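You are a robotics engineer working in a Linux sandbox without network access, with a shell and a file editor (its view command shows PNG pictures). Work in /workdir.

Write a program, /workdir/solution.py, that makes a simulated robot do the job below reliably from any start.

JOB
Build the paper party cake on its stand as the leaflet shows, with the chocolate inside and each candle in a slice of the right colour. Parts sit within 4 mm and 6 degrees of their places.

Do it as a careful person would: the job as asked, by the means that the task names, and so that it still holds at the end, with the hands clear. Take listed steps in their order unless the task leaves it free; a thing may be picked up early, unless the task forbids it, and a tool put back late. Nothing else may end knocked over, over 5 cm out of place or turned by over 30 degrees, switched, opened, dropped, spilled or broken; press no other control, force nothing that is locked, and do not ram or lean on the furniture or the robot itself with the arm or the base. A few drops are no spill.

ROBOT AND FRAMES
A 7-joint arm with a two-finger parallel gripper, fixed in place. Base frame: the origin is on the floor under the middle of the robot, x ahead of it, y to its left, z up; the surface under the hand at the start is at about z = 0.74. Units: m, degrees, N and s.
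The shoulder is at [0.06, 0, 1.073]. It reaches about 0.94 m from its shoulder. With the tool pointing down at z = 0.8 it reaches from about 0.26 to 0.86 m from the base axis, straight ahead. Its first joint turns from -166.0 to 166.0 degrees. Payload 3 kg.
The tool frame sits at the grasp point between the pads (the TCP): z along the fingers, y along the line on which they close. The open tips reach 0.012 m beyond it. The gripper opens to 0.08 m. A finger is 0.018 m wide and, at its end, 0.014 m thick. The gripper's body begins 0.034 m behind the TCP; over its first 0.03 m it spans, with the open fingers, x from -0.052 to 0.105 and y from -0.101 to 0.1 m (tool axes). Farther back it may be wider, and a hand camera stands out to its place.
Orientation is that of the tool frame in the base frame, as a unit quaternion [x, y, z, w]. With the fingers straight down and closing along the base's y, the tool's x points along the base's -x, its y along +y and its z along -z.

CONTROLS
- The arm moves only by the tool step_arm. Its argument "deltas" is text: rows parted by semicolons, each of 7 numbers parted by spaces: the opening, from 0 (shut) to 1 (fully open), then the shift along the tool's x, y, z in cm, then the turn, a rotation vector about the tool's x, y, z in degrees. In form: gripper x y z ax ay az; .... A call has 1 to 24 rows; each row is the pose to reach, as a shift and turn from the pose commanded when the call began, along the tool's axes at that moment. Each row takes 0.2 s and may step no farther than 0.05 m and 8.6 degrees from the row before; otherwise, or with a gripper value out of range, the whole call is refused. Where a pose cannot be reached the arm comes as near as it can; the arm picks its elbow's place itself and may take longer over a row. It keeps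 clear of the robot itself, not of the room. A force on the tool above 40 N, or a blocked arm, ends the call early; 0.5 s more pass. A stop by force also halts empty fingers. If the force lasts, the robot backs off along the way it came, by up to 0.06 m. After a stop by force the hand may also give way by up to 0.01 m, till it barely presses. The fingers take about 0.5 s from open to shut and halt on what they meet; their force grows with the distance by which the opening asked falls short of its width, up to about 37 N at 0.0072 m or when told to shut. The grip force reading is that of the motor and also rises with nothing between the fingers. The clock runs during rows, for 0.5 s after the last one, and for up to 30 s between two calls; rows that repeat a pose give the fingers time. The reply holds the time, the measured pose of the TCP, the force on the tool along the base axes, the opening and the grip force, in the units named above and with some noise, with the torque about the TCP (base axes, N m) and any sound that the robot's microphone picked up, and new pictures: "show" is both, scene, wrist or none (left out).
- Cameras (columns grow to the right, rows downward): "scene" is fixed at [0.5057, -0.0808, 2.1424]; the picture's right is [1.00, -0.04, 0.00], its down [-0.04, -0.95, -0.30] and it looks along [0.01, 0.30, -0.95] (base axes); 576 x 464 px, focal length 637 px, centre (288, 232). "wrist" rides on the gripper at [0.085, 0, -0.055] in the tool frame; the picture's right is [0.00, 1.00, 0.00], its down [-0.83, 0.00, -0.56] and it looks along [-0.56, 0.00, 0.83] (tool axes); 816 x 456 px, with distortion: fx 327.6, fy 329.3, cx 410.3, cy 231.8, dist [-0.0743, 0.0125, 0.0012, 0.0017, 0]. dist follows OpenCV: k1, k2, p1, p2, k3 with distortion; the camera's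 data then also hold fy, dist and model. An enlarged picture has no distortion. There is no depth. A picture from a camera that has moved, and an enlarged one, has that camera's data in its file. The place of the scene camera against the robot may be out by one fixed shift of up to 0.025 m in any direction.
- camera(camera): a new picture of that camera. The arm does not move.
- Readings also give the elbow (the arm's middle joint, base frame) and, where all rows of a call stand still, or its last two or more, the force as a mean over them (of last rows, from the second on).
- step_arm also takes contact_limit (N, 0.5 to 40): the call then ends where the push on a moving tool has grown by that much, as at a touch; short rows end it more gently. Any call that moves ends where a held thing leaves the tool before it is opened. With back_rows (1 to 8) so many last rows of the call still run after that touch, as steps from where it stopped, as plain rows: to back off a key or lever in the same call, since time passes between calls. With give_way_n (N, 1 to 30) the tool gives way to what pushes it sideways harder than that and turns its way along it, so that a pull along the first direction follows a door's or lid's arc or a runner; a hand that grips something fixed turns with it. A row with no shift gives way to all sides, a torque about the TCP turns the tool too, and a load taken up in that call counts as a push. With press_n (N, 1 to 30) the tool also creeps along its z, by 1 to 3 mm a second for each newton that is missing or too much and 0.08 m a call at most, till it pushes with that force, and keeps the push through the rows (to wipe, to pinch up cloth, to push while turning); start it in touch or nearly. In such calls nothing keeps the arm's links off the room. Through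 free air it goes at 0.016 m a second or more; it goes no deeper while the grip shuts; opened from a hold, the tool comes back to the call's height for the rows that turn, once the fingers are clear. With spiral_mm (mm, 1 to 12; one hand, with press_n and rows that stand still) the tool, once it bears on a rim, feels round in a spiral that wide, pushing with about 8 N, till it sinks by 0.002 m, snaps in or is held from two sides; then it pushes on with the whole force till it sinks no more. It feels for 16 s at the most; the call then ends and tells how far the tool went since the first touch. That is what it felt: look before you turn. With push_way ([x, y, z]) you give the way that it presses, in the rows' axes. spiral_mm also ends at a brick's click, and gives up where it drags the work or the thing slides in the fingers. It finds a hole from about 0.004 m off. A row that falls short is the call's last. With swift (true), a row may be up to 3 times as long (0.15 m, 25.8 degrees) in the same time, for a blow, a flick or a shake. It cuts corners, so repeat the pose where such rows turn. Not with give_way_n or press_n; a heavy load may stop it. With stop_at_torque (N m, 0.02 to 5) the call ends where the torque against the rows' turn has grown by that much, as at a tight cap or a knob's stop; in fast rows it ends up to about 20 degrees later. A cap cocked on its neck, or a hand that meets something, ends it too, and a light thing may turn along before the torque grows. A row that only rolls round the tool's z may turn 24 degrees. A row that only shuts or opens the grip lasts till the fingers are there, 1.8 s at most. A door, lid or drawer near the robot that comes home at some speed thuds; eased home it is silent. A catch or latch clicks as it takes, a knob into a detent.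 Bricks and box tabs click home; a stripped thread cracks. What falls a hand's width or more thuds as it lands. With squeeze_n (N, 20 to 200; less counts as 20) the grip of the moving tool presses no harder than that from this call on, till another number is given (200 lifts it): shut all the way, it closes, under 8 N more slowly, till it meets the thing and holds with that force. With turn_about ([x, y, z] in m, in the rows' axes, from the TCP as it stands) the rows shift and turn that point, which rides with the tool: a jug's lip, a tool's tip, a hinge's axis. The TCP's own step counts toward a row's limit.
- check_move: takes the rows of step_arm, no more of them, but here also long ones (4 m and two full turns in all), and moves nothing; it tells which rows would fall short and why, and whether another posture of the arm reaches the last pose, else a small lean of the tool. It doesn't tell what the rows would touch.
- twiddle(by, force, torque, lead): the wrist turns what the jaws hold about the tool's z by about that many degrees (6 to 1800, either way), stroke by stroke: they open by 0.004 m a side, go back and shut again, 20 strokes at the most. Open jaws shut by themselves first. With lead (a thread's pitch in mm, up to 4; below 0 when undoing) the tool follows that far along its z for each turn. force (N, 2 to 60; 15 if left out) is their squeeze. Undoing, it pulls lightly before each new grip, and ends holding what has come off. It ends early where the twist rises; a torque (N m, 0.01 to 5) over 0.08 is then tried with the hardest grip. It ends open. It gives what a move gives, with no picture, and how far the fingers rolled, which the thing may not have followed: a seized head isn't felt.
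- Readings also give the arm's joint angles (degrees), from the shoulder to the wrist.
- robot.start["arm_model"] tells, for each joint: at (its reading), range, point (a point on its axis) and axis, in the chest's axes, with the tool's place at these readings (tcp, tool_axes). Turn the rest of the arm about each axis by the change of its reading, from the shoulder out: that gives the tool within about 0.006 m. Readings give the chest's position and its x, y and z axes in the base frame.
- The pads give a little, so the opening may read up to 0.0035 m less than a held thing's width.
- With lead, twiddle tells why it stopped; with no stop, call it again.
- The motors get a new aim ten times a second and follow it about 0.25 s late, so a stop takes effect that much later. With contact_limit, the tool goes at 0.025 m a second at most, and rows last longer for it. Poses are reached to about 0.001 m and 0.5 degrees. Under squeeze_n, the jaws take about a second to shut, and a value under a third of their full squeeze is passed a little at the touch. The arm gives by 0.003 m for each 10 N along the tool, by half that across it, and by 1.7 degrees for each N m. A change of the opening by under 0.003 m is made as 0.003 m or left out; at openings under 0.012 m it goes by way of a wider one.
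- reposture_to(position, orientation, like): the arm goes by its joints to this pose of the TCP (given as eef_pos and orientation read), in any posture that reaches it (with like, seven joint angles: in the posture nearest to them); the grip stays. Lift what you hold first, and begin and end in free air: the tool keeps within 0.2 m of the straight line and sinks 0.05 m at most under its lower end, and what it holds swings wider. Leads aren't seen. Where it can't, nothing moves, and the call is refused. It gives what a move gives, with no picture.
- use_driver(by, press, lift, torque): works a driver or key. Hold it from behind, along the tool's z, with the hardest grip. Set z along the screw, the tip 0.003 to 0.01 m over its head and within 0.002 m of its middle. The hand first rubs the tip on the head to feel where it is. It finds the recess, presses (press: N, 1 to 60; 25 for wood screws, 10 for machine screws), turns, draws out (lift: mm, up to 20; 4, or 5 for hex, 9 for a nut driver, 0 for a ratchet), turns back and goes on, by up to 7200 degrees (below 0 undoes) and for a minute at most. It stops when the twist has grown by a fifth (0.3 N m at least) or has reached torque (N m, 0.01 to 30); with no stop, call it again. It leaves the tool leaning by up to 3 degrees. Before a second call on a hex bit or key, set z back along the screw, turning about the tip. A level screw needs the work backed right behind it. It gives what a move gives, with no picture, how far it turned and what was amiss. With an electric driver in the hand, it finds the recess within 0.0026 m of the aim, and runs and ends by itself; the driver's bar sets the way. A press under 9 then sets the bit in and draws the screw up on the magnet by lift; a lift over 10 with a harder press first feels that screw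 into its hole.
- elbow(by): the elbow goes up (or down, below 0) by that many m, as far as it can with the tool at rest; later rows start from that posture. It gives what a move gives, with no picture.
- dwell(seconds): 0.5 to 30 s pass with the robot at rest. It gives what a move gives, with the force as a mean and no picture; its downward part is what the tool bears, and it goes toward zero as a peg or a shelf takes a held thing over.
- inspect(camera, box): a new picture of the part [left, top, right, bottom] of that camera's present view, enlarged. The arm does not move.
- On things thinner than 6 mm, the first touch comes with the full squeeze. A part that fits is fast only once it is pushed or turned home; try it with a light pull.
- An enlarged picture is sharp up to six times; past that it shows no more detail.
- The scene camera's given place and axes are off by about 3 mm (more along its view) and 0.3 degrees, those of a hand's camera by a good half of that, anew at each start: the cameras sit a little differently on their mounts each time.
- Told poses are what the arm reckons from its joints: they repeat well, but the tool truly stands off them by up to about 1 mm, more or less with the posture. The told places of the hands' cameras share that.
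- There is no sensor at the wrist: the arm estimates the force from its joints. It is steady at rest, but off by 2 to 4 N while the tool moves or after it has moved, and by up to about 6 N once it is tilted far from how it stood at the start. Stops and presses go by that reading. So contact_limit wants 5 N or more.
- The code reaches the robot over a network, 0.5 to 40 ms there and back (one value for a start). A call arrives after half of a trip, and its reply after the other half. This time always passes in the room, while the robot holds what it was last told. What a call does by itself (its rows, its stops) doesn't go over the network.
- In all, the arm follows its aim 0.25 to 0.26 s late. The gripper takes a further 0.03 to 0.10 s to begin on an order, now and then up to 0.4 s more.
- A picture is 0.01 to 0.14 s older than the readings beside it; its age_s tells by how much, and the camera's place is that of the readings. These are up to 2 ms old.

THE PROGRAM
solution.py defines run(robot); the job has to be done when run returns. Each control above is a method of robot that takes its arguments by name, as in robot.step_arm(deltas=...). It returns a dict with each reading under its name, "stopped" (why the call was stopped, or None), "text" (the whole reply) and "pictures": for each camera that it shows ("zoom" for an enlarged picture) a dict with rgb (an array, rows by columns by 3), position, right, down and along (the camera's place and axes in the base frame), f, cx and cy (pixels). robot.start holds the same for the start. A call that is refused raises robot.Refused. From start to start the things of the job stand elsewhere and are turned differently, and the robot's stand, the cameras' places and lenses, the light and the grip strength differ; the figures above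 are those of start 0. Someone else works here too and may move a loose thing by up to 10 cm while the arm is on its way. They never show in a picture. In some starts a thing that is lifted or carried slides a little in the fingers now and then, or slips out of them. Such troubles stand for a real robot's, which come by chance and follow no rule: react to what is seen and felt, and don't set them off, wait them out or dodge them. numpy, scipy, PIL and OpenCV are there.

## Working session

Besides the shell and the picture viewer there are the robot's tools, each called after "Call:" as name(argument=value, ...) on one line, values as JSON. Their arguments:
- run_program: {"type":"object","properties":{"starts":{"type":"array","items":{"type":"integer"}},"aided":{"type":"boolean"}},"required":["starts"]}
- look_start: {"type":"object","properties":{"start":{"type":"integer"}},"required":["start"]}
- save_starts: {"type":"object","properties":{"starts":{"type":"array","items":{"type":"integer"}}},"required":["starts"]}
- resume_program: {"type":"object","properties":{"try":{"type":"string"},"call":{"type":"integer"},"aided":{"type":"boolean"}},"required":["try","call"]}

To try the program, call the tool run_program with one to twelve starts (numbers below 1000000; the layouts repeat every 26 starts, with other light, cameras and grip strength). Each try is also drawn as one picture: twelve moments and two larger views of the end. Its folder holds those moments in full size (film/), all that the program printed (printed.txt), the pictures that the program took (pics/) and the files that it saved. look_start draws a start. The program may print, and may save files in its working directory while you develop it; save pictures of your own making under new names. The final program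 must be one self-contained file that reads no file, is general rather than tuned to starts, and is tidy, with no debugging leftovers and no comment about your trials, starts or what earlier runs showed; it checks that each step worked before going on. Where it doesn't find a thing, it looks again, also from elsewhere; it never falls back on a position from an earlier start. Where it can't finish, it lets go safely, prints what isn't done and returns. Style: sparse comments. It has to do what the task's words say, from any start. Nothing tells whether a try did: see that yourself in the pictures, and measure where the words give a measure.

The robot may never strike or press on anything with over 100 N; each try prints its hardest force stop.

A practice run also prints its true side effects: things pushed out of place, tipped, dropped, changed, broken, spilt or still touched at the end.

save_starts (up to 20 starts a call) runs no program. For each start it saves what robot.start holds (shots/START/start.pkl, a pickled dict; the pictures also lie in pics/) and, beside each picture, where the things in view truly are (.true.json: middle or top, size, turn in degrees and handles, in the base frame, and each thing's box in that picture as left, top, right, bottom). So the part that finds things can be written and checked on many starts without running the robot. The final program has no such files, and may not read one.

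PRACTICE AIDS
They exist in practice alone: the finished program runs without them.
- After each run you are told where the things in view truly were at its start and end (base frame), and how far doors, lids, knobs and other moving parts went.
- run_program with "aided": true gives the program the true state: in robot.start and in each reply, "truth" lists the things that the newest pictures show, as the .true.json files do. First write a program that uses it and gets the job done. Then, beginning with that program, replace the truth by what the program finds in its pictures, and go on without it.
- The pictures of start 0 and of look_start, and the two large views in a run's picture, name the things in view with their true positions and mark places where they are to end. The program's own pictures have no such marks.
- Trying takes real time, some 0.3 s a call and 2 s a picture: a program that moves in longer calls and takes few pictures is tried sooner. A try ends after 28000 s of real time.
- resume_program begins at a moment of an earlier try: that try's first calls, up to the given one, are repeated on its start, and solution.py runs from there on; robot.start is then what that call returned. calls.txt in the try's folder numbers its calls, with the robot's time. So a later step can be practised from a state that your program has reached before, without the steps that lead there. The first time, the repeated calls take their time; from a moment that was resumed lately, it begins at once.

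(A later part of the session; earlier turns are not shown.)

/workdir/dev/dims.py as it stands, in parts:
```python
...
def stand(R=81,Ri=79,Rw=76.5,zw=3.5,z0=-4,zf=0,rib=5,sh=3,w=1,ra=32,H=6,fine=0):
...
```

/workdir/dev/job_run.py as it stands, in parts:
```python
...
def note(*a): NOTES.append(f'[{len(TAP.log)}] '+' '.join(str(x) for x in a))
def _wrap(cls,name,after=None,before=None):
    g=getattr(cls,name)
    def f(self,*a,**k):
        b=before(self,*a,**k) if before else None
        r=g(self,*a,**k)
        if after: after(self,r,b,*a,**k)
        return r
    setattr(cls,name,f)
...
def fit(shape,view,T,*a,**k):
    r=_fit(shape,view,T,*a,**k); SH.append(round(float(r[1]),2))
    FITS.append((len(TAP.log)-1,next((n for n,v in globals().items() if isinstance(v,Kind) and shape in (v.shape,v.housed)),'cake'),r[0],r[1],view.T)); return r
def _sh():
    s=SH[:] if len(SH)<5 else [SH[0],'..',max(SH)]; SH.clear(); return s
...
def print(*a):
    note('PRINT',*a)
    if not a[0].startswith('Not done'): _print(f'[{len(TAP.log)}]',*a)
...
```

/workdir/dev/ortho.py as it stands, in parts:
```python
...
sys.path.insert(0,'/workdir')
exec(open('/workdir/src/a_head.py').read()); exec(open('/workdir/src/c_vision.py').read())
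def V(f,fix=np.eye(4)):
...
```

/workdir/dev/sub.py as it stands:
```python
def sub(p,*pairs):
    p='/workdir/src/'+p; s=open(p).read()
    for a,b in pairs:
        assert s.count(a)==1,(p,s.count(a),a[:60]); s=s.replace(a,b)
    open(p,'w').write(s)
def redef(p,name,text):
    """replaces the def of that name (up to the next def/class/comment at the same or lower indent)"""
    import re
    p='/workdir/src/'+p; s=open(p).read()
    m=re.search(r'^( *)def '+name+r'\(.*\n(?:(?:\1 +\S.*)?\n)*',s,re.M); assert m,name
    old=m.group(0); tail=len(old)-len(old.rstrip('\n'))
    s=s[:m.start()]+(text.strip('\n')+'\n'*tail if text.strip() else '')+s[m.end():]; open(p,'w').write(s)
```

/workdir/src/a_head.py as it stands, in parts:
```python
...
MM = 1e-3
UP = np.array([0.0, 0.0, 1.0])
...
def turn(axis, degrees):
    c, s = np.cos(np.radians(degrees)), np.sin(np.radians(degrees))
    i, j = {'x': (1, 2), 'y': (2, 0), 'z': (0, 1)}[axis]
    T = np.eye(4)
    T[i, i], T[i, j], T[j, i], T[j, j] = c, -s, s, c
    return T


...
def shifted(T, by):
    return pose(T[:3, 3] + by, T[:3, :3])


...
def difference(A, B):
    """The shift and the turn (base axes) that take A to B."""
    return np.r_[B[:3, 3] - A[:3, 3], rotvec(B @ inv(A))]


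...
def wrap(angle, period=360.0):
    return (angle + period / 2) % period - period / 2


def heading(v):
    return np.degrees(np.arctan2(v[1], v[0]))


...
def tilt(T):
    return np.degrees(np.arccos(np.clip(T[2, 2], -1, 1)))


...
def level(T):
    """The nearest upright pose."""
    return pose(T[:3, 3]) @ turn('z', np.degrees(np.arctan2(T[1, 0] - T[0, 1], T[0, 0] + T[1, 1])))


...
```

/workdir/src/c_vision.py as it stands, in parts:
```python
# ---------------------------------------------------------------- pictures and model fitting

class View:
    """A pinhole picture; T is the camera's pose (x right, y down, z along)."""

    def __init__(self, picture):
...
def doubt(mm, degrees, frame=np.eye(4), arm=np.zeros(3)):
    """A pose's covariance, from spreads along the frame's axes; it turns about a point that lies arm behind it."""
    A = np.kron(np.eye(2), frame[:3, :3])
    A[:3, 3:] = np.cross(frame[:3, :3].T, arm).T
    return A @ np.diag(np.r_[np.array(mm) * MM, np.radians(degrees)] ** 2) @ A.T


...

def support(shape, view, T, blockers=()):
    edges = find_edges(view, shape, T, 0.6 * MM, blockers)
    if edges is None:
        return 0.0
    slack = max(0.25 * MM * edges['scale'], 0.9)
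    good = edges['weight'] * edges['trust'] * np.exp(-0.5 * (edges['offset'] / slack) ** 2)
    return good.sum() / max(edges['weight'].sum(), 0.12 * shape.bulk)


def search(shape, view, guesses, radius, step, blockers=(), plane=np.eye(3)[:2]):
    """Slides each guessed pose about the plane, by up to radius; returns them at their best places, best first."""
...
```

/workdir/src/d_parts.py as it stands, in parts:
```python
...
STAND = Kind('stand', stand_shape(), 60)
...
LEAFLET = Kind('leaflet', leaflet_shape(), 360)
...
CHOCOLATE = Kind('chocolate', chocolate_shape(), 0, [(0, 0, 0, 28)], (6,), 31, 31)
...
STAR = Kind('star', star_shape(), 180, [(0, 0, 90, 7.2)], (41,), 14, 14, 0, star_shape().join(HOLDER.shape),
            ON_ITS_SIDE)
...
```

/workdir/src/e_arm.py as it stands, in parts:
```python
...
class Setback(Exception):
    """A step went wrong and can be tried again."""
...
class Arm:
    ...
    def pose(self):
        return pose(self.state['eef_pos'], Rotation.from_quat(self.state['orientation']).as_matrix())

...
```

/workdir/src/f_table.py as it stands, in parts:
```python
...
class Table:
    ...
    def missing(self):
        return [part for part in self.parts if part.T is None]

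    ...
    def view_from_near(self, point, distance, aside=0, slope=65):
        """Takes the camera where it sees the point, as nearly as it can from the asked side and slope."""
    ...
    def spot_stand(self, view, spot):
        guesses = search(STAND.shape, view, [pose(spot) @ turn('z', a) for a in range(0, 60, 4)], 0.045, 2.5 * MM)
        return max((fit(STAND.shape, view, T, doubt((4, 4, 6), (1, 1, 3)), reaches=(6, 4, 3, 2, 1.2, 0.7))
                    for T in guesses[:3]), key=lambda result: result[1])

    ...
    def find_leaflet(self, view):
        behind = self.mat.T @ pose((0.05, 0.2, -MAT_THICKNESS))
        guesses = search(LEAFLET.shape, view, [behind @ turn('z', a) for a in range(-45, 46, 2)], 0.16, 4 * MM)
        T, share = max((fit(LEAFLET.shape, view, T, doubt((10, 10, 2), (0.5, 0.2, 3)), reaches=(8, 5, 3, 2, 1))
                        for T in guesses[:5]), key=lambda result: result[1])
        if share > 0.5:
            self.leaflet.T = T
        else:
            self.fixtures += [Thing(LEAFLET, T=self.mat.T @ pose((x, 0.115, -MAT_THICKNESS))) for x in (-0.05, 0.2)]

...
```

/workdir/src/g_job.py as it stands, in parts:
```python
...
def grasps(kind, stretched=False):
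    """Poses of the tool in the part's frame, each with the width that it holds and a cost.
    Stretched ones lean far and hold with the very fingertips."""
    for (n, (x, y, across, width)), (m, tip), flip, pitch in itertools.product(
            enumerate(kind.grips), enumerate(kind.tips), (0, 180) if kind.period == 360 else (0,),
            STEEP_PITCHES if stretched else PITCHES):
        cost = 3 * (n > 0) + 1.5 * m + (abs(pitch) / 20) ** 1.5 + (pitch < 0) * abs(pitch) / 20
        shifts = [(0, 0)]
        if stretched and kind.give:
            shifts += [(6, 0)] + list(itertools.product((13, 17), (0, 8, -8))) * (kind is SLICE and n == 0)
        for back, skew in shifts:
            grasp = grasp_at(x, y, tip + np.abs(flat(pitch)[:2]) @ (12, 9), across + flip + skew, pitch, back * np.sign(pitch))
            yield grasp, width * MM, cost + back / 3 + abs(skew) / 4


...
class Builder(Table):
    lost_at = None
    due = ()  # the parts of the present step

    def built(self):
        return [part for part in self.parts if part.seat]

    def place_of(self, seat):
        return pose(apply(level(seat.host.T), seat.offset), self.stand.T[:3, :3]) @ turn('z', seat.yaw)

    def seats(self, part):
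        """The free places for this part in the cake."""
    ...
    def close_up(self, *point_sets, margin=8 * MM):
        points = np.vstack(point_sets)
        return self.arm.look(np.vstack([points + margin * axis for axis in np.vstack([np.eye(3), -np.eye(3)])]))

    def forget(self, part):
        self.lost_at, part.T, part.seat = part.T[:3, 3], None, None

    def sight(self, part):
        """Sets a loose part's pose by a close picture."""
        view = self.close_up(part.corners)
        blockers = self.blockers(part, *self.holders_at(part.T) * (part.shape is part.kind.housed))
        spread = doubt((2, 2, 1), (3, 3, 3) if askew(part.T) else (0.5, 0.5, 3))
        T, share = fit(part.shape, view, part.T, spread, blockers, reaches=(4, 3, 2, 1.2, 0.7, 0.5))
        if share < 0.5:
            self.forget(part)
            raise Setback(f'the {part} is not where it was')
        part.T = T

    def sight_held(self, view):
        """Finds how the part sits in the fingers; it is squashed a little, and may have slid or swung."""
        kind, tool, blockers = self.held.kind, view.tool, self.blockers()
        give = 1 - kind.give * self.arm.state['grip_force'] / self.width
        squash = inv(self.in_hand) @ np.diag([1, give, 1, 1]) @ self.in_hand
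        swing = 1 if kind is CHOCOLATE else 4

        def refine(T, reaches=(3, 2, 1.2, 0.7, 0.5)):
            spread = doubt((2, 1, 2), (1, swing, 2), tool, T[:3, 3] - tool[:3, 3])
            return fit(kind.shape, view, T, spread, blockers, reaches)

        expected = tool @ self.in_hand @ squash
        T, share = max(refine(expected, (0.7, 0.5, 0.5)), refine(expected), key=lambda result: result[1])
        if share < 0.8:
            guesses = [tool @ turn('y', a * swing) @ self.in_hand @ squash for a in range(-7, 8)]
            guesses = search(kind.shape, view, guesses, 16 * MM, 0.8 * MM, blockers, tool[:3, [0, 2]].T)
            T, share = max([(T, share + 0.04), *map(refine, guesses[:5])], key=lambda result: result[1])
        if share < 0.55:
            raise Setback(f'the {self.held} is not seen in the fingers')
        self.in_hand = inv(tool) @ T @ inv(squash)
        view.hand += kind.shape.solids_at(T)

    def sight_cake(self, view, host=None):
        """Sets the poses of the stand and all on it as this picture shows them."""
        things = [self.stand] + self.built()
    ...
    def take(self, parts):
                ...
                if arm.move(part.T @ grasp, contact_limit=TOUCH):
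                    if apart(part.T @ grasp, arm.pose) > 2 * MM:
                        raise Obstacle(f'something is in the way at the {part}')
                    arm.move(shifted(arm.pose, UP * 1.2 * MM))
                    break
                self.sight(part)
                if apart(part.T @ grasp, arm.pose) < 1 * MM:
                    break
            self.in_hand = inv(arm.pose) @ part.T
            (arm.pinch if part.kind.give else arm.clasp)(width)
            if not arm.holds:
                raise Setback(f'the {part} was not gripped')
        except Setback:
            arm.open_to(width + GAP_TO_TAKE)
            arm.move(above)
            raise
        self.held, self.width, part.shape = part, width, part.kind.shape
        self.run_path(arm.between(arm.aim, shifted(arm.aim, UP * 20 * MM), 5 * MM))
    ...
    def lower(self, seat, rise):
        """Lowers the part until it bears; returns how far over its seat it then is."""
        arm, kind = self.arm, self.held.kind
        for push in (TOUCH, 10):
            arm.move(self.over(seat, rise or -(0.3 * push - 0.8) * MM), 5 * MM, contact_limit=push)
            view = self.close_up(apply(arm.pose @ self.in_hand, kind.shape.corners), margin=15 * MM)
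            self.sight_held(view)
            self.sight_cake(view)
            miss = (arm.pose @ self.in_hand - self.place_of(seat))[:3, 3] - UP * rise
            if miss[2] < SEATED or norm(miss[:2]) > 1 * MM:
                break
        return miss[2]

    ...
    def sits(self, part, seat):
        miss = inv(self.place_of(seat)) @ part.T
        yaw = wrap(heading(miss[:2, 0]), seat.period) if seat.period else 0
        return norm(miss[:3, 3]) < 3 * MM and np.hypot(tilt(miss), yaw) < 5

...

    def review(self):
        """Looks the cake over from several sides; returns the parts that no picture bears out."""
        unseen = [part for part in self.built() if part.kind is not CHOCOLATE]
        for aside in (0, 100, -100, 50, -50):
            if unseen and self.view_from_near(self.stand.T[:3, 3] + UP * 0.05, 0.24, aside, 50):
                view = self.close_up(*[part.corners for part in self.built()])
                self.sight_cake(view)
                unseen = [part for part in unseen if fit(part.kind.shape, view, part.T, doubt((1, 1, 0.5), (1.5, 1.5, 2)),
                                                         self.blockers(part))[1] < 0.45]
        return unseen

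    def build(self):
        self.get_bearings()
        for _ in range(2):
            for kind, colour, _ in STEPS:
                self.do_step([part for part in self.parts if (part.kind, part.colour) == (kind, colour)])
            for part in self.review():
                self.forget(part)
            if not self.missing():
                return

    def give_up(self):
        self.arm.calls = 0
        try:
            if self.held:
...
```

View /tmp/b.png

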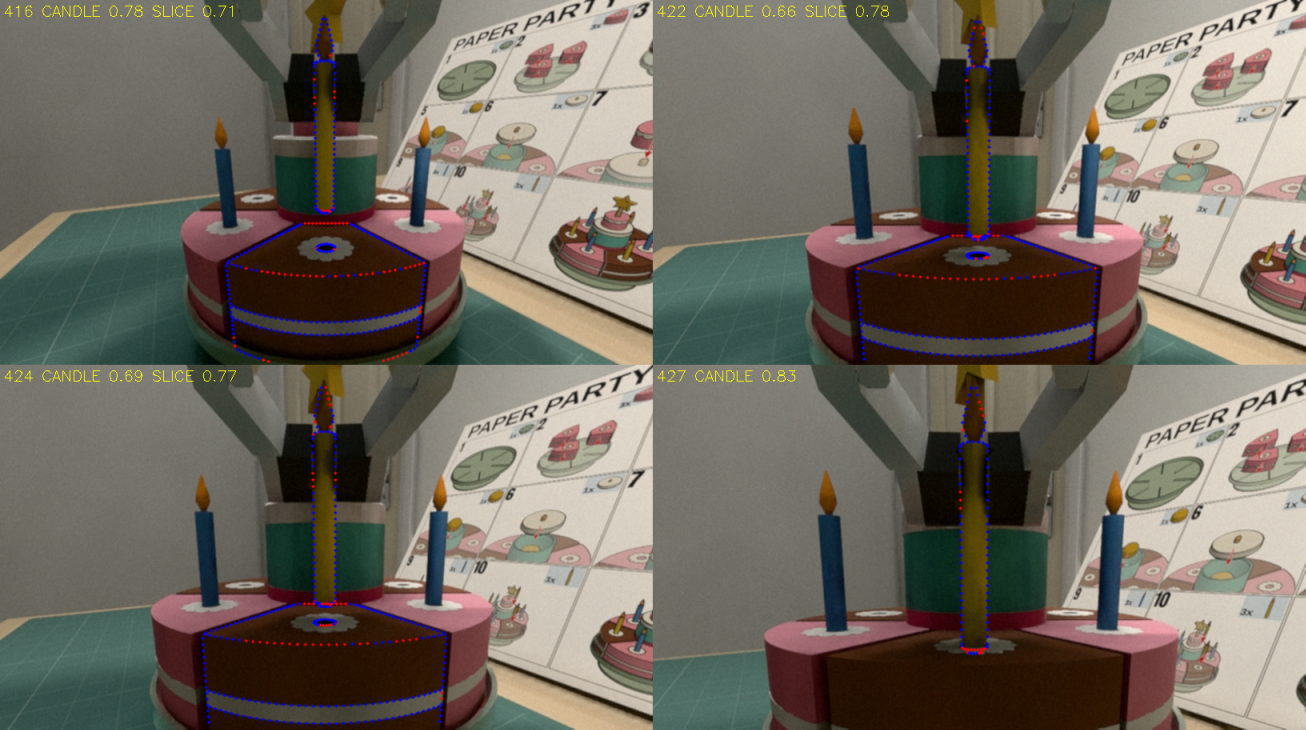

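View /tmp/c.png

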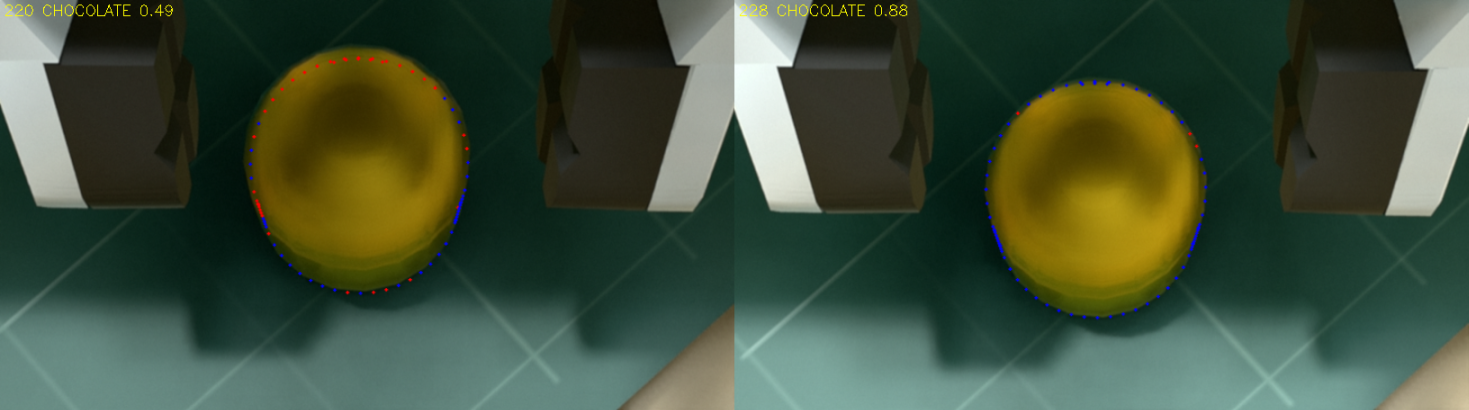

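View /tmp/a.png

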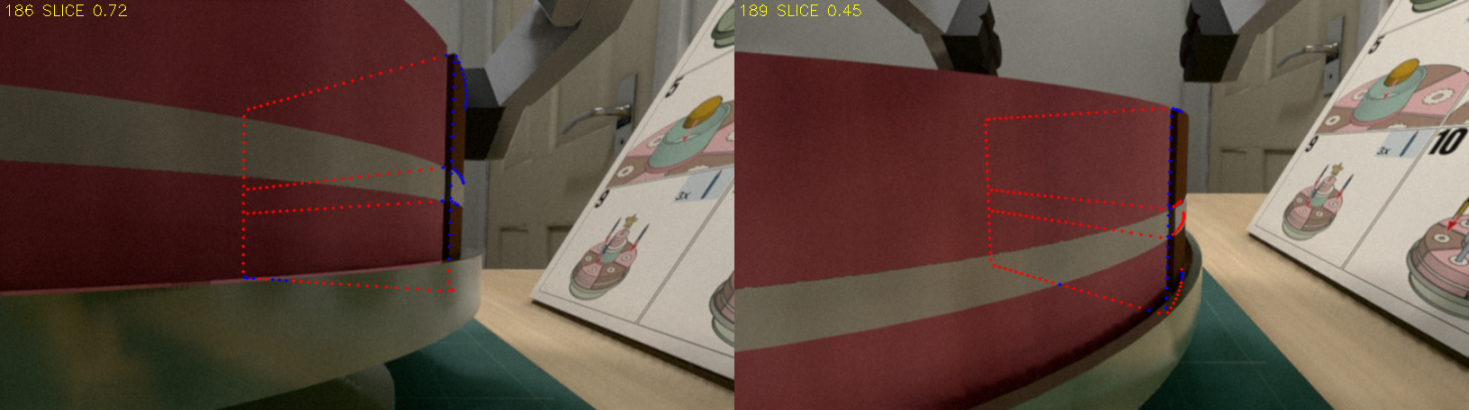

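```bash
cd /workdir && export OMP_NUM_THREADS=1 && cat > /tmp/e6.py <<'EOF'
exec(open('/workdir/dev/sub.py').read())
sub('g_job.py',
('''        cost = 3 * (n > 0) + 1.5 * m + (abs(pitch) / 20) ** 1.5 + (pitch < 0) * abs(pitch) / 20
''','''        cost = 3 * (n > 0) + 1.5 * m + (abs(pitch) / 20) ** 1.5 + max(-pitch, 0) / 20 + 6 * (pitch < -30)
'''),
('''        T, share = fit(part.shape, view, part.T, spread, blockers, reaches=(4, 3, 2, 1.2, 0.7, 0.5))
        if share < 0.5:
''','''        T, share = fit(part.shape, view, part.T, spread, blockers, FROM_AFAR)
        if share < 0.75:
            guesses = search(part.shape, view, [shifted(part.T, UP * z * MM) for z in (-3, 0, 3)], 8 * MM, 0.8 * MM, blockers)
            T, share = best_of((T, share + 0.04), *(fit(part.shape, view, guess, spread, blockers) for guess in guesses))
        if share < 0.55:
'''),
('''        squash = inv(self.in_hand) @ np.diag([1, give, 1, 1]) @ self.in_hand
''','''        squash = inv(self.as_taken) @ np.diag([1, give, 1, 1]) @ self.as_taken
'''),
('''        expected = tool @ self.in_hand @ squash
        T, share = max(refine(expected, (0.7, 0.5, 0.5)), refine(expected), key=lambda result: result[1])
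''','''        expected = tool @ self.as_taken @ squash
        T, share = best_of(refine(expected, (0.7, 0.5, 0.5)), refine(expected))
'''),
('''@ self.in_hand @ squash for a in range(-7, 8)]''','''@ self.as_taken @ squash for a in range(-7, 8)]'''),
('''            T, share = max([(T, share + 0.04), *map(refine, guesses[:5])], key=lambda result: result[1])
''','''            T, share = best_of((T, share + 0.04), *map(refine, guesses[:5]))
'''),
('''        self.in_hand = inv(tool) @ T @ inv(squash)
''','''        self.in_hand = inv(tool) @ T @ inv(squash)
        slide = difference(self.as_taken, self.in_hand)
        if norm(slide[:3]) > 3 * MM or norm(slide[3:]) > np.radians(4):
            self.as_taken = self.in_hand
'''),
('''            self.in_hand = inv(arm.pose) @ part.T
''','''            self.in_hand = self.as_taken = inv(arm.pose) @ part.T
'''),
('''    lost_at = None
''','''    lost_at = as_taken = None
'''),
("norm(miss[:2]) > 1 * MM:","norm(miss[:2]) > 1.5 * MM:"),
)
redef('g_job.py','check','''
    def sight_placed(self, part, seat, view):
        """The part's pose and the share borne out: squarely home, unless the picture shows it otherwise."""
        shape, blockers = part.kind.shape, self.blockers(part, *[seat.host] * (part.kind is CHOCOLATE))
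        home = level(pose((*part.T[:2, 3], self.place_of(seat)[2, 3]), part.T[:3, :3]))
        home, fair = fit(shape, view, home, doubt((2, 2, 0.15), (0.1, 0.1, 2)), blockers, FROM_AFAR)
        T, share = fit(shape, view, part.T, doubt((1.5, 1.5, 1.5), (3, 3, 2)), blockers)
        return T if share > fair + 0.1 and T[2, 3] > home[2, 3] else home, max(fair, share)

    def check(self, part, seat):
        """Sees whether the part sits where it was put, and looks again from elsewhere if it doesn't seem to."""
        final = seat in self.seats(part)
        inside = final and part.kind is CHOCOLATE
        best = (part.T, 0.0)
        for view_point in [None] * (not inside) + [(0.18, 0, 85 if inside else 65), (0.18, 90, 85 if inside else 50)]:
            if view_point and not self.view_from_near(part.T[:3, 3], *view_point):
                continue
            view = self.close_up(part.corners, margin=15 * MM)
            self.sight_cake(view)
            T, share = best = best_of(best, self.sight_placed(part, seat, view))
            if share > 0.55 and (inside or not final or self.sits(T, seat)):
                break
        if best[1] < 0.5:
            self.forget(part)
            raise Setback(f'the {part} is not where it was put')
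        part.T = best[0]
        if final:
            if not (inside or self.sits(part.T, seat)):
                raise Setback(f'the {part} sits badly')
            part.seat = seat
''')
redef('g_job.py','sits','''
    def sits(self, T, seat):
        miss = inv(self.place_of(seat)) @ T
        yaw = wrap(heading(miss[:2, 0]), seat.period) if seat.period else 0
        return norm(miss[:3, 3]) < 3 * MM and np.hypot(tilt(miss), yaw) < 5
''')
sub('c_vision.py',('''def support(''','''def best_of(*fits):
    return max(fits, key=lambda result: result[1])


def support('''),('''# ---------------------------------------------------------------- pictures and model fitting
''','''# ---------------------------------------------------------------- pictures and model fitting

FROM_AFAR = (4, 3, 2, 1.2, 0.7, 0.5)  # how far (mm) each round of a fit looks for edges

'''))
sub('f_table.py',('''        return max((fit(STAND.shape, view, T, doubt((4, 4, 6), (1, 1, 3)), reaches=(6, 4, 3, 2, 1.2, 0.7))
                    for T in guesses[:3]), key=lambda result: result[1])''','''        return best_of(*(fit(STAND.shape, view, T, doubt((4, 4, 6), (1, 1, 3)), reaches=(6, 4, 3, 2, 1.2, 0.7))
                         for T in guesses[:3]))'''),
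('''        T, share = max((fit(LEAFLET.shape, view, T, doubt((10, 10, 2), (0.5, 0.2, 3)), reaches=(8, 5, 3, 2, 1))
                        for T in guesses[:5]), key=lambda result: result[1])''','''        T, share = best_of(*(fit(LEAFLET.shape, view, T, doubt((10, 10, 2), (0.5, 0.2, 3)), reaches=(8, 5, 3, 2, 1))
                             for T in guesses[:5]))'''))
redef('g_job.py','review','''
    def review(self):
        """Looks the cake over from several sides, the star edge on; what has been disturbed counts as not placed."""
        doubtful, seen = [part for part in self.built() if part.kind is not CHOCOLATE], {}
        lengthways = wrap(heading(self.stand.T[:2, 0]) - heading(self.stand.T[:3, 3] - self.arm.shoulder))
        for aside in lengthways + np.array([0, 180, 135, 45, 90]):
            if doubtful and self.view_from_near(self.stand.T[:3, 3] + UP * 0.06, 0.22, aside, 55):
                view = self.close_up(*[part.corners for part in self.built()])
                self.sight_cake(view)
                for part in doubtful[:]:
                    guesses = [part.T @ turn('z', a) for a in ((0, -9, 9) if part.kind is STAR else (0,))]
                    T, share = best_of(*(fit(part.kind.shape, view, T, doubt((1.5, 1.5, 0.5), (2, 2, 4)), self.blockers(part))
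                                         for T in guesses))
                    if share > 0.5:
                        seen[part] = T = level(T) if part.kind.housed else T
                        if self.sits(T, part.seat, 4 * MM):
                            doubtful.remove(part)
        for part in doubtful:
            print(f'The {part} has been disturbed.')
            if part in seen:
                part.T, part.seat = seen[part], None
            else:
                self.forget(part)
''')
sub('g_job.py',('''            for part in self.review():
                self.forget(part)
            if not self.missing():
                return
''','''            self.review()
            if len(self.built()) == len(self.parts):
                return
'''),("def sits(self, T, seat):","def sits(self, T, seat, within=3 * MM):"),("return norm(miss[:3, 3]) < 3 * MM and","return norm(miss[:3, 3]) < within and"))
s=open('/workdir/dev/job_run.py').read()
import re
s=re.sub(r"_wrap\(Builder,'sits'.*\n","""_wrap(Builder,'sits',lambda s,r,b,T,seat,*a: note(' SITS',seat.host,r,((inv(s.place_of(seat))@T)[:3,3]/MM).round(1),'tilt %.1f'%tilt(T),'yaw %.1f'%wrap(heading((inv(s.place_of(seat))@T)[:2,0]),seat.period or 1e-3),_sh()))\n""",s)
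s=re.sub(r"_wrap\(Builder,'review'.*\n","""_wrap(Builder,'review',None,lambda s:note('REVIEW'))\n""",s)
open('/workdir/dev/job_run.py','w').write(s)
EOF
python3 /tmp/e6.py; ./build.sh dev/job_run.py; python3 /tmp/plan.py 0 19
```

```text
1583 solution.py
0 ch12/0p-40 ca8/3p-30 ca10/9p10 ca8/4p-30 6s
19 sl47/0p50s>mat ch13/0p30 to8/0p-20 ca7/2p-30 ca10/9p10 ca8/4p-30 ca12/11p-10 6s
```

Call:
run_program(starts=[26,27,28,30,37,41,42,43])

```text
start 26: the program ran to its end; ended at 520 s after 397 calls; force stops 0; side effects: none; picture: runs/030_start26/film.png
truly, at the start (base frame, m): cake slice box middle [0.452, 0.551, 0.768], turned -45.0 degrees; paper candle middle [0.658, 0.339, 0.782], turned -45.0 degrees; cake slice box middle [0.35, 0.352, 0.768], turned -25.0 degrees; paper candle middle [0.689, 0.308, 0.782], turned -45.0 degrees; cake slice box middle [0.186, 0.607, 0.768], turned 160.0 degrees; paper candle middle [0.651, 0.269, 0.782], turned -45.0 degrees; cake slice box middle [0.392, 0.491, 0.768], turned -45.0 degrees; paper candle middle [0.721, 0.276, 0.782], turned -45.0 degrees; cake slice box middle [0.287, 0.538, 0.768], turned -139.0 degrees; paper candle middle [0.619, 0.301, 0.782], turned -45.0 degrees; cake slice box middle [0.362, 0.612, 0.768], turned -79.0 degrees; paper candle middle [0.682, 0.237, 0.782], turned -45.0 degrees; round tier box middle [0.445, 0.238, 0.771], turned 75.0 degrees; foil-wrapped chocolate middle [0.862, 0.181, 0.754], turned 7.0 degrees; round tier lid middle [0.563, 0.103, 0.761], turned -33.0 degrees; small top tier middle [0.618, 0.178, 0.761], turned -128.0 degrees
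truly, at the end (base frame, m): cake slice box middle [0.504, 0.452, 0.804], turned -165.0 degrees; paper candle middle [0.503, 0.456, 0.842], turned 6.0 degrees; cake slice box middle [0.53, 0.354, 0.804], turned 15.0 degrees; paper candle middle [0.464, 0.418, 0.842], turned 4.0 degrees; cake slice box middle [0.565, 0.39, 0.804], turned 75.0 degrees; paper candle middle [0.569, 0.389, 0.842], turned -177.0 degrees; cake slice box middle [0.553, 0.44, 0.804], turned 135.0 degrees; paper candle middle [0.531, 0.35, 0.842], turned -26.0 degrees; cake slice box middle [0.48, 0.367, 0.804], turned -45.0 degrees; paper candle middle [0.478, 0.364, 0.842], turned -68.0 degrees; cake slice box middle [0.468, 0.417, 0.804], turned -105.0 degrees; paper candle middle [0.556, 0.442, 0.842], turned 81.0 degrees; round tier box middle [0.517, 0.403, 0.835], turned 88.0 degrees; round tier lid middle [0.517, 0.404, 0.863], turned 39.0 degrees; small top tier middle [0.517, 0.404, 0.878], turned -87.0 degrees; star topper middle [0.517, 0.405, 0.909], turned -45.0 degrees
calls 397 cpu 33 clock 520.4

start 27: the program ran to its end; ended at 561 s after 422 calls; force stops 0; side effects: none; picture: runs/030_start27/film.png
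truly, at the start (base frame, m): cake slice box middle [0.487, 0.515, 0.768], turned -45.0 degrees; paper candle middle [0.693, 0.304, 0.782], turned -45.0 degrees; cake slice box middle [0.217, 0.447, 0.768], turned -168.0 degrees; paper candle middle [0.725, 0.272, 0.782], turned -45.0 degrees; cake slice box middle [0.27, 0.552, 0.768], turned 69.0 degrees; paper candle middle [0.686, 0.233, 0.782], turned -45.0 degrees; cake slice box middle [0.427, 0.455, 0.768], turned -45.0 degrees; paper candle middle [0.757, 0.24, 0.782], turned -45.0 degrees; cake slice box middle [0.317, 0.378, 0.768], turned -139.0 degrees; paper candle middle [0.654, 0.265, 0.782], turned -45.0 degrees; cake slice box middle [0.484, 0.67, 0.759], turned -170.0 degrees; paper candle middle [0.718, 0.202, 0.782], turned -45.0 degrees; round tier box middle [0.344, 0.305, 0.771], turned 43.0 degrees; foil-wrapped chocolate middle [0.783, 0.214, 0.758], turned 76.0 degrees; round tier lid middle [0.701, 0.095, 0.761], turned 3.0 degrees; small top tier middle [0.619, 0.062, 0.761], turned 14.0 degrees
truly, at the end (base frame, m): cake slice box middle [0.539, 0.417, 0.804], turned -165.0 degrees; paper candle middle [0.604, 0.354, 0.842], turned -108.0 degrees; cake slice box middle [0.589, 0.404, 0.804], turned 135.0 degrees; paper candle middle [0.499, 0.382, 0.842], turned 15.0 degrees; cake slice box middle [0.6, 0.355, 0.804], turned 75.0 degrees; paper candle middle [0.538, 0.42, 0.842], turned 17.0 degrees; cake slice box middle [0.503, 0.381, 0.804], turned -104.0 degrees; paper candle middle [0.567, 0.315, 0.842], turned -27.0 degrees; cake slice box middle [0.515, 0.331, 0.804], turned -45.0 degrees; paper candle middle [0.513, 0.328, 0.842], turned -82.0 degrees; cake slice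 box middle [0.565, 0.319, 0.804], turned 15.0 degrees; paper candle middle [0.592, 0.407, 0.842], turned 68.0 degrees; round tier box middle [0.553, 0.369, 0.835], turned 43.0 degrees; round tier lid middle [0.552, 0.37, 0.863], turned 39.0 degrees; small top tier middle [0.552, 0.37, 0.878], turned 56.0 degrees; star topper middle [0.552, 0.37, 0.909], turned -44.0 degrees
[47] Trying again: the pink slice is not where it was.
[205] Trying again: the gold chocolate has to be taken another way.
[209] Trying again: the gold chocolate has to be taken another way.
calls 422 cpu 37 clock 561.1

start 28: the program ran to its end; ended at 518 s after 398 calls; force stops 0; side effects: none; picture: runs/030_start28/film.png
truly, at the start (base frame, m): cake slice box middle [0.011, 0.718, 0.759], turned -150.0 degrees; paper candle middle [0.425, 0.605, 0.782], turned 0.0 degrees; cake slice box middle [0.04, 0.524, 0.768], turned 0.0 degrees; paper candle middle [0.47, 0.605, 0.782], turned 0.0 degrees; cake slice box middle [-0.059, 0.407, 0.768], turned -31.0 degrees; paper candle middle [0.47, 0.55, 0.782], turned 0.0 degrees; cake slice box middle [0.13, 0.524, 0.768], turned 0.0 degrees; paper candle middle [0.515, 0.605, 0.782], turned 0.0 degrees; cake slice box middle [0.062, 0.411, 0.768], turned -71.0 degrees; paper candle middle [0.425, 0.55, 0.782], turned 0.0 degrees; cake slice box middle [0.04, 0.609, 0.768], turned 0.0 degrees; paper candle middle [0.515, 0.55, 0.782], turned 0.0 degrees; round tier box middle [0.424, 0.396, 0.771], turned 117.0 degrees; foil-wrapped chocolate middle [0.614, 0.621, 0.758], turned -174.0 degrees; round tier lid middle [0.681, 0.454, 0.758], turned 20.0 degrees; small top tier middle [0.602, 0.377, 0.761], turned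 142.0 degrees
truly, at the end (base frame, m): cake slice box middle [0.324, 0.575, 0.804], turned 120.0 degrees; paper candle middle [0.327, 0.576, 0.842], turned -12.0 degrees; cake slice box middle [0.236, 0.525, 0.804], turned -60.0 degrees; paper candle middle [0.233, 0.523, 0.842], turned 67.0 degrees; cake slice box middle [0.236, 0.575, 0.804], turned -120.0 degrees; paper candle middle [0.233, 0.577, 0.842], turned 61.0 degrees; cake slice box middle [0.28, 0.602, 0.804], turned 180.0 degrees; paper candle middle [0.327, 0.523, 0.842], turned 25.0 degrees; cake slice box middle [0.28, 0.499, 0.804], turned 0.0 degrees; paper candle middle [0.28, 0.495, 0.842], turned -12.0 degrees; cake slice box middle [0.324, 0.525, 0.804], turned 60.0 degrees; paper candle middle [0.28, 0.606, 0.842], turned 144.0 degrees; round tier box middle [0.28, 0.551, 0.835], turned 159.0 degrees; round tier lid middle [0.28, 0.55, 0.863], turned -17.0 degrees; small top tier middle [0.279, 0.55, 0.878], turned 179.0 degrees; star topper middle [0.279, 0.55, 0.909], turned 0.0 degrees
calls 398 cpu 32 clock 518.4

start 30: the program ran to its end; ended at 635 s after 499 calls; force stops 0; side effects: none; picture: runs/030_start30/film.png
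truly, at the start (base frame, m): cake slice box middle [0.452, 0.621, 0.768], turned -45.0 degrees; paper candle middle [0.658, 0.41, 0.782], turned -45.0 degrees; cake slice box middle [0.282, 0.653, 0.768], turned -153.0 degrees; paper candle middle [0.689, 0.378, 0.782], turned -45.0 degrees; cake slice box middle [0.301, 0.82, 0.767], turned -26.0 degrees; paper candle middle [0.651, 0.339, 0.782], turned -45.0 degrees; cake slice box middle [0.382, 0.394, 0.768], turned -45.0 degrees; paper candle middle [0.721, 0.346, 0.782], turned -45.0 degrees; cake slice box middle [0.235, 0.519, 0.768], turned 36.0 degrees; paper candle middle [0.619, 0.371, 0.782], turned -45.0 degrees; cake slice box middle [0.416, 0.713, 0.768], turned 126.0 degrees; paper candle middle [0.682, 0.308, 0.782], turned -45.0 degrees; round tier box middle [0.451, 0.276, 0.771], turned 109.0 degrees; foil-wrapped chocolate middle [0.778, 0.29, 0.758], turned -45.0 degrees; round tier lid middle [0.629, 0.206, 0.761], turned 13.0 degrees; small top tier middle [0.82, 0.161, 0.752], turned -42.0 degrees
truly, at the end (base frame, m): cake slice box middle [0.503, 0.524, 0.804], turned -165.0 degrees; paper candle middle [0.658, 0.41, 0.782], turned -45.0 degrees; cake slice box middle [0.468, 0.487, 0.804], turned -105.0 degrees; paper candle middle [0.689, 0.378, 0.782], turned -45.0 degrees; cake slice box middle [0.48, 0.438, 0.804], turned -44.0 degrees; paper candle middle [0.651, 0.339, 0.782], turned -45.0 degrees; cake slice box middle [0.53, 0.425, 0.804], turned 15.0 degrees; paper candle middle [0.721, 0.346, 0.782], turned -45.0 degrees; cake slice box middle [0.566, 0.46, 0.804], turned 75.0 degrees; paper candle middle [0.619, 0.371, 0.782], turned -45.0 degrees; cake slice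 box middle [0.553, 0.51, 0.804], turned 135.0 degrees; paper candle middle [0.682, 0.308, 0.782], turned -45.0 degrees; round tier box middle [0.516, 0.475, 0.835], turned 169.0 degrees; foil-wrapped chocolate middle [0.517, 0.475, 0.836], turned -132.0 degrees; round tier lid middle [0.629, 0.206, 0.761], turned 13.0 degrees; small top tier middle [0.82, 0.161, 0.752], turned -42.0 degrees
[63] Trying again: the pink slice is not where it was.
[178] Trying again: something is in the way at the brown slice.
[259] Trying again: the move was stopped (fell short).
[304] Trying again: the gold chocolate was not found.
[342] Trying again: the gold chocolate was not found.
[381] Trying again: the gold chocolate was not found.
[421] Trying again: the gold chocolate was not found.
[460] Trying again: the gold chocolate was not found.
[499] Trying again: the gold chocolate was not found.
[499] Stopped: the gold chocolate was not found.
calls 499 cpu 82 clock 634.8

start 37: the program ran to its end; ended at 594 s after 465 calls; force stops 0; side effects: none; picture: runs/030_start37/film.png
truly, at the start (base frame, m): cake slice box middle [0.45, 0.297, 0.768], turned -61.0 degrees; paper candle middle [0.764, 0.304, 0.782], turned -45.0 degrees; cake slice box middle [0.472, 0.559, 0.768], turned -148.0 degrees; paper candle middle [0.795, 0.272, 0.782], turned -45.0 degrees; cake slice box middle [0.368, 0.637, 0.768], turned 75.0 degrees; paper candle middle [0.757, 0.233, 0.782], turned -45.0 degrees; cake slice box middle [0.382, 0.372, 0.768], turned 51.0 degrees; paper candle middle [0.827, 0.24, 0.782], turned -45.0 degrees; cake slice box middle [0.351, 0.497, 0.768], turned 80.0 degrees; paper candle middle [0.725, 0.265, 0.782], turned -45.0 degrees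; cake slice box middle [0.535, 0.637, 0.766], turned 46.0 degrees; paper candle middle [0.788, 0.202, 0.782], turned -45.0 degrees; round tier box middle [0.552, 0.217, 0.771], turned -141.0 degrees; foil-wrapped chocolate middle [0.884, 0.184, 0.758], turned -45.0 degrees; round tier lid middle [0.651, 0.074, 0.761], turned -20.0 degrees; small top tier middle [0.926, 0.147, 0.761], turned 37.0 degrees
truly, at the end (base frame, m): cake slice box middle [0.609, 0.417, 0.804], turned -166.0 degrees; paper candle middle [0.608, 0.421, 0.842], turned 152.0 degrees; cake slice box middle [0.572, 0.381, 0.804], turned -105.0 degrees; paper candle middle [0.662, 0.407, 0.842], turned 87.0 degrees; cake slice box middle [0.671, 0.355, 0.804], turned 75.0 degrees; paper candle middle [0.674, 0.354, 0.842], turned -177.0 degrees; cake slice box middle [0.659, 0.404, 0.804], turned 135.0 degrees; paper candle middle [0.569, 0.382, 0.842], turned -146.0 degrees; cake slice box middle [0.586, 0.332, 0.804], turned -45.0 degrees; paper candle middle [0.583, 0.329, 0.842], turned -45.0 degrees; cake slice box middle [0.635, 0.319, 0.804], turned 15.0 degrees; paper candle middle [0.636, 0.315, 0.842], turned -27.0 degrees; round tier box middle [0.621, 0.369, 0.835], turned -116.0 degrees; round tier lid middle [0.621, 0.369, 0.863], turned 4.0 degrees; small top tier middle [0.621, 0.369, 0.878], turned -22.0 degrees; star topper middle [0.621, 0.369, 0.909], turned -45.0 degrees
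[243] Trying again: the gold chocolate did not go home.
[318] Trying again: the gold star did not go home.
calls 465 cpu 39 clock 593.8

start 41: the program ran to its end; ended at 561 s after 430 calls; force stops 0; side effects: none; picture: runs/030_start41/film.png
truly, at the start (base frame, m): cake slice box middle [0.431, 0.579, 0.768], turned -71.0 degrees; paper candle middle [0.728, 0.339, 0.782], turned -45.0 degrees; cake slice box middle [0.262, 0.465, 0.768], turned -42.0 degrees; paper candle middle [0.76, 0.308, 0.782], turned -45.0 degrees; cake slice box middle [0.299, 0.638, 0.768], turned 125.0 degrees; paper candle middle [0.721, 0.269, 0.782], turned -45.0 degrees; cake slice box middle [0.489, 0.232, 0.768], turned -111.0 degrees; paper candle middle [0.792, 0.276, 0.782], turned -45.0 degrees; cake slice box middle [0.356, 0.396, 0.768], turned -145.0 degrees; paper candle middle [0.689, 0.301, 0.782], turned -45.0 degrees; cake slice box middle [0.578, 0.609, 0.764], turned -42.0 degrees; paper candle middle [0.753, 0.237, 0.782], turned -45.0 degrees; round tier box middle [0.662, 0.212, 0.771], turned -9.0 degrees; foil-wrapped chocolate middle [0.81, 0.243, 0.758], turned -132.0 degrees; round tier lid middle [0.628, 0.099, 0.761], turned 148.0 degrees; small top tier middle [0.7, 0.047, 0.761], turned -166.0 degrees
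truly, at the end (base frame, m): cake slice box middle [0.552, 0.367, 0.804], turned -45.0 degrees; paper candle middle [0.639, 0.389, 0.842], turned -7.0 degrees; cake slice box middle [0.624, 0.439, 0.804], turned 134.0 degrees; paper candle middle [0.627, 0.442, 0.842], turned 68.0 degrees; cake slice box middle [0.636, 0.39, 0.804], turned 74.0 degrees; paper candle middle [0.574, 0.456, 0.842], turned 17.0 degrees; cake slice box middle [0.538, 0.416, 0.804], turned -105.0 degrees; paper candle middle [0.602, 0.35, 0.842], turned 34.0 degrees; cake slice box middle [0.574, 0.453, 0.804], turned -165.0 degrees; paper candle middle [0.549, 0.364, 0.842], turned -87.0 degrees; cake slice box middle [0.6, 0.354, 0.804], turned 15.0 degrees; paper candle middle [0.535, 0.417, 0.842], turned 15.0 degrees; round tier box middle [0.588, 0.403, 0.835], turned 16.0 degrees; round tier lid middle [0.588, 0.404, 0.863], turned 166.0 degrees; small top tier middle [0.588, 0.404, 0.878], turned -137.0 degrees; star topper middle [0.588, 0.404, 0.909], turned -45.0 degrees
[197] Trying again: the teal round tier box is not where it was.
[225] Trying again: the gold chocolate has to be taken another way.
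calls 430 cpu 35 clock 561.0

start 42: the program ran to its end; ended at 568 s after 442 calls; force stops 0; side effects: none; picture: runs/030_start42/film.png
truly, at the start (base frame, m): cake slice box middle [0.515, 0.237, 0.768], turned 24.0 degrees; paper candle middle [0.764, 0.304, 0.782], turned -45.0 degrees; cake slice box middle [0.402, 0.526, 0.768], turned -111.0 degrees; paper candle middle [0.795, 0.272, 0.782], turned -45.0 degrees; cake slice box middle [0.442, 0.652, 0.768], turned -39.0 degrees; paper candle middle [0.757, 0.233, 0.782], turned -45.0 degrees; cake slice box middle [0.422, 0.294, 0.768], turned -145.0 degrees; paper candle middle [0.827, 0.24, 0.782], turned -45.0 degrees; cake slice box middle [0.334, 0.413, 0.768], turned -62.0 degrees; paper candle middle [0.725, 0.265, 0.782], turned -45.0 degrees; cake slice box middle [0.494, 0.579, 0.768], turned -45.0 degrees; paper candle middle [0.788, 0.202, 0.782], turned -45.0 degrees; round tier box middle [0.572, 0.151, 0.771], turned -146.0 degrees; foil-wrapped chocolate middle [0.884, 0.184, 0.758], turned -45.0 degrees; round tier lid middle [0.675, 0.089, 0.761], turned 155.0 degrees; small top tier middle [0.857, 0.064, 0.761], turned -22.0 degrees
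truly, at the end (base frame, m): cake slice box middle [0.671, 0.354, 0.804], turned 75.0 degrees; paper candle middle [0.585, 0.329, 0.842], turned -166.0 degrees; cake slice box middle [0.66, 0.403, 0.804], turned 135.0 degrees; paper candle middle [0.663, 0.406, 0.842], turned 81.0 degrees; cake slice box middle [0.587, 0.331, 0.804], turned -45.0 degrees; paper candle middle [0.609, 0.421, 0.842], turned 17.0 degrees; cake slice box middle [0.635, 0.318, 0.804], turned 14.0 degrees; paper candle middle [0.636, 0.314, 0.842], turned -21.0 degrees; cake slice box middle [0.61, 0.417, 0.804], turned -165.0 degrees; paper candle middle [0.675, 0.353, 0.842], turned -92.0 degrees; cake slice box middle [0.573, 0.381, 0.804], turned -105.0 degrees; paper candle middle [0.569, 0.382, 0.842], turned 15.0 degrees; round tier box middle [0.623, 0.368, 0.835], turned -117.0 degrees; round tier lid middle [0.623, 0.368, 0.863], turned 178.0 degrees; small top tier middle [0.622, 0.368, 0.878], turned -107.0 degrees; star topper middle [0.622, 0.368, 0.909], turned -46.0 degrees
calls 442 cpu 34 clock 567.6

start 43: the program ran to its end; ended at 619 s after 478 calls; force stops 0; side effects: none; picture: runs/030_start43/film.png
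truly, at the start (base frame, m): cake slice box middle [0.522, 0.48, 0.768], turned -45.0 degrees; paper candle middle [0.728, 0.269, 0.782], turned -45.0 degrees; cake slice box middle [0.371, 0.274, 0.768], turned 175.0 degrees; paper candle middle [0.76, 0.237, 0.782], turned -45.0 degrees; cake slice box middle [0.277, 0.445, 0.768], turned -177.0 degrees; paper candle middle [0.721, 0.198, 0.782], turned -45.0 degrees; cake slice box middle [0.494, 0.162, 0.768], turned 115.0 degrees; paper candle middle [0.792, 0.205, 0.782], turned -45.0 degrees; cake slice box middle [0.506, 0.623, 0.763], turned 49.0 degrees; paper candle middle [0.689, 0.23, 0.782], turned -45.0 degrees; cake slice box middle [0.459, 0.544, 0.768], turned -45.0 degrees; paper candle middle [0.753, 0.166, 0.782], turned -45.0 degrees; round tier box middle [0.617, 0.109, 0.771], turned 73.0 degrees; foil-wrapped chocolate middle [0.849, 0.148, 0.758], turned -45.0 degrees; round tier lid middle [0.692, -0.009, 0.761], turned 109.0 degrees; small top tier middle [0.722, 0.121, 0.761], turned 116.0 degrees
truly, at the end (base frame, m): cake slice box middle [0.574, 0.381, 0.804], turned -165.0 degrees; paper candle middle [0.574, 0.385, 0.842], turned 85.0 degrees; cake slice box middle [0.623, 0.369, 0.804], turned 135.0 degrees; paper candle middle [0.534, 0.347, 0.842], turned -22.0 degrees; cake slice box middle [0.55, 0.296, 0.804], turned -45.0 degrees; paper candle middle [0.547, 0.293, 0.842], turned -66.0 degrees; cake slice box middle [0.6, 0.283, 0.804], turned 15.0 degrees; paper candle middle [0.601, 0.279, 0.842], turned -25.0 degrees; cake slice box middle [0.637, 0.319, 0.804], turned 75.0 degrees; paper candle middle [0.64, 0.318, 0.842], turned 20.0 degrees; cake slice box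 middle [0.537, 0.346, 0.804], turned -105.0 degrees; paper candle middle [0.626, 0.372, 0.842], turned 91.0 degrees; round tier box middle [0.588, 0.334, 0.835], turned 90.0 degrees; round tier lid middle [0.587, 0.334, 0.863], turned 137.0 degrees; small top tier middle [0.587, 0.333, 0.878], turned -22.0 degrees; star topper middle [0.587, 0.334, 0.909], turned -47.0 degrees
[43] Trying again: the pink slice is not where it was.
[333] Trying again: the blue candle has turned in the fingers.
calls 478 cpu 41 clock 619.3
```

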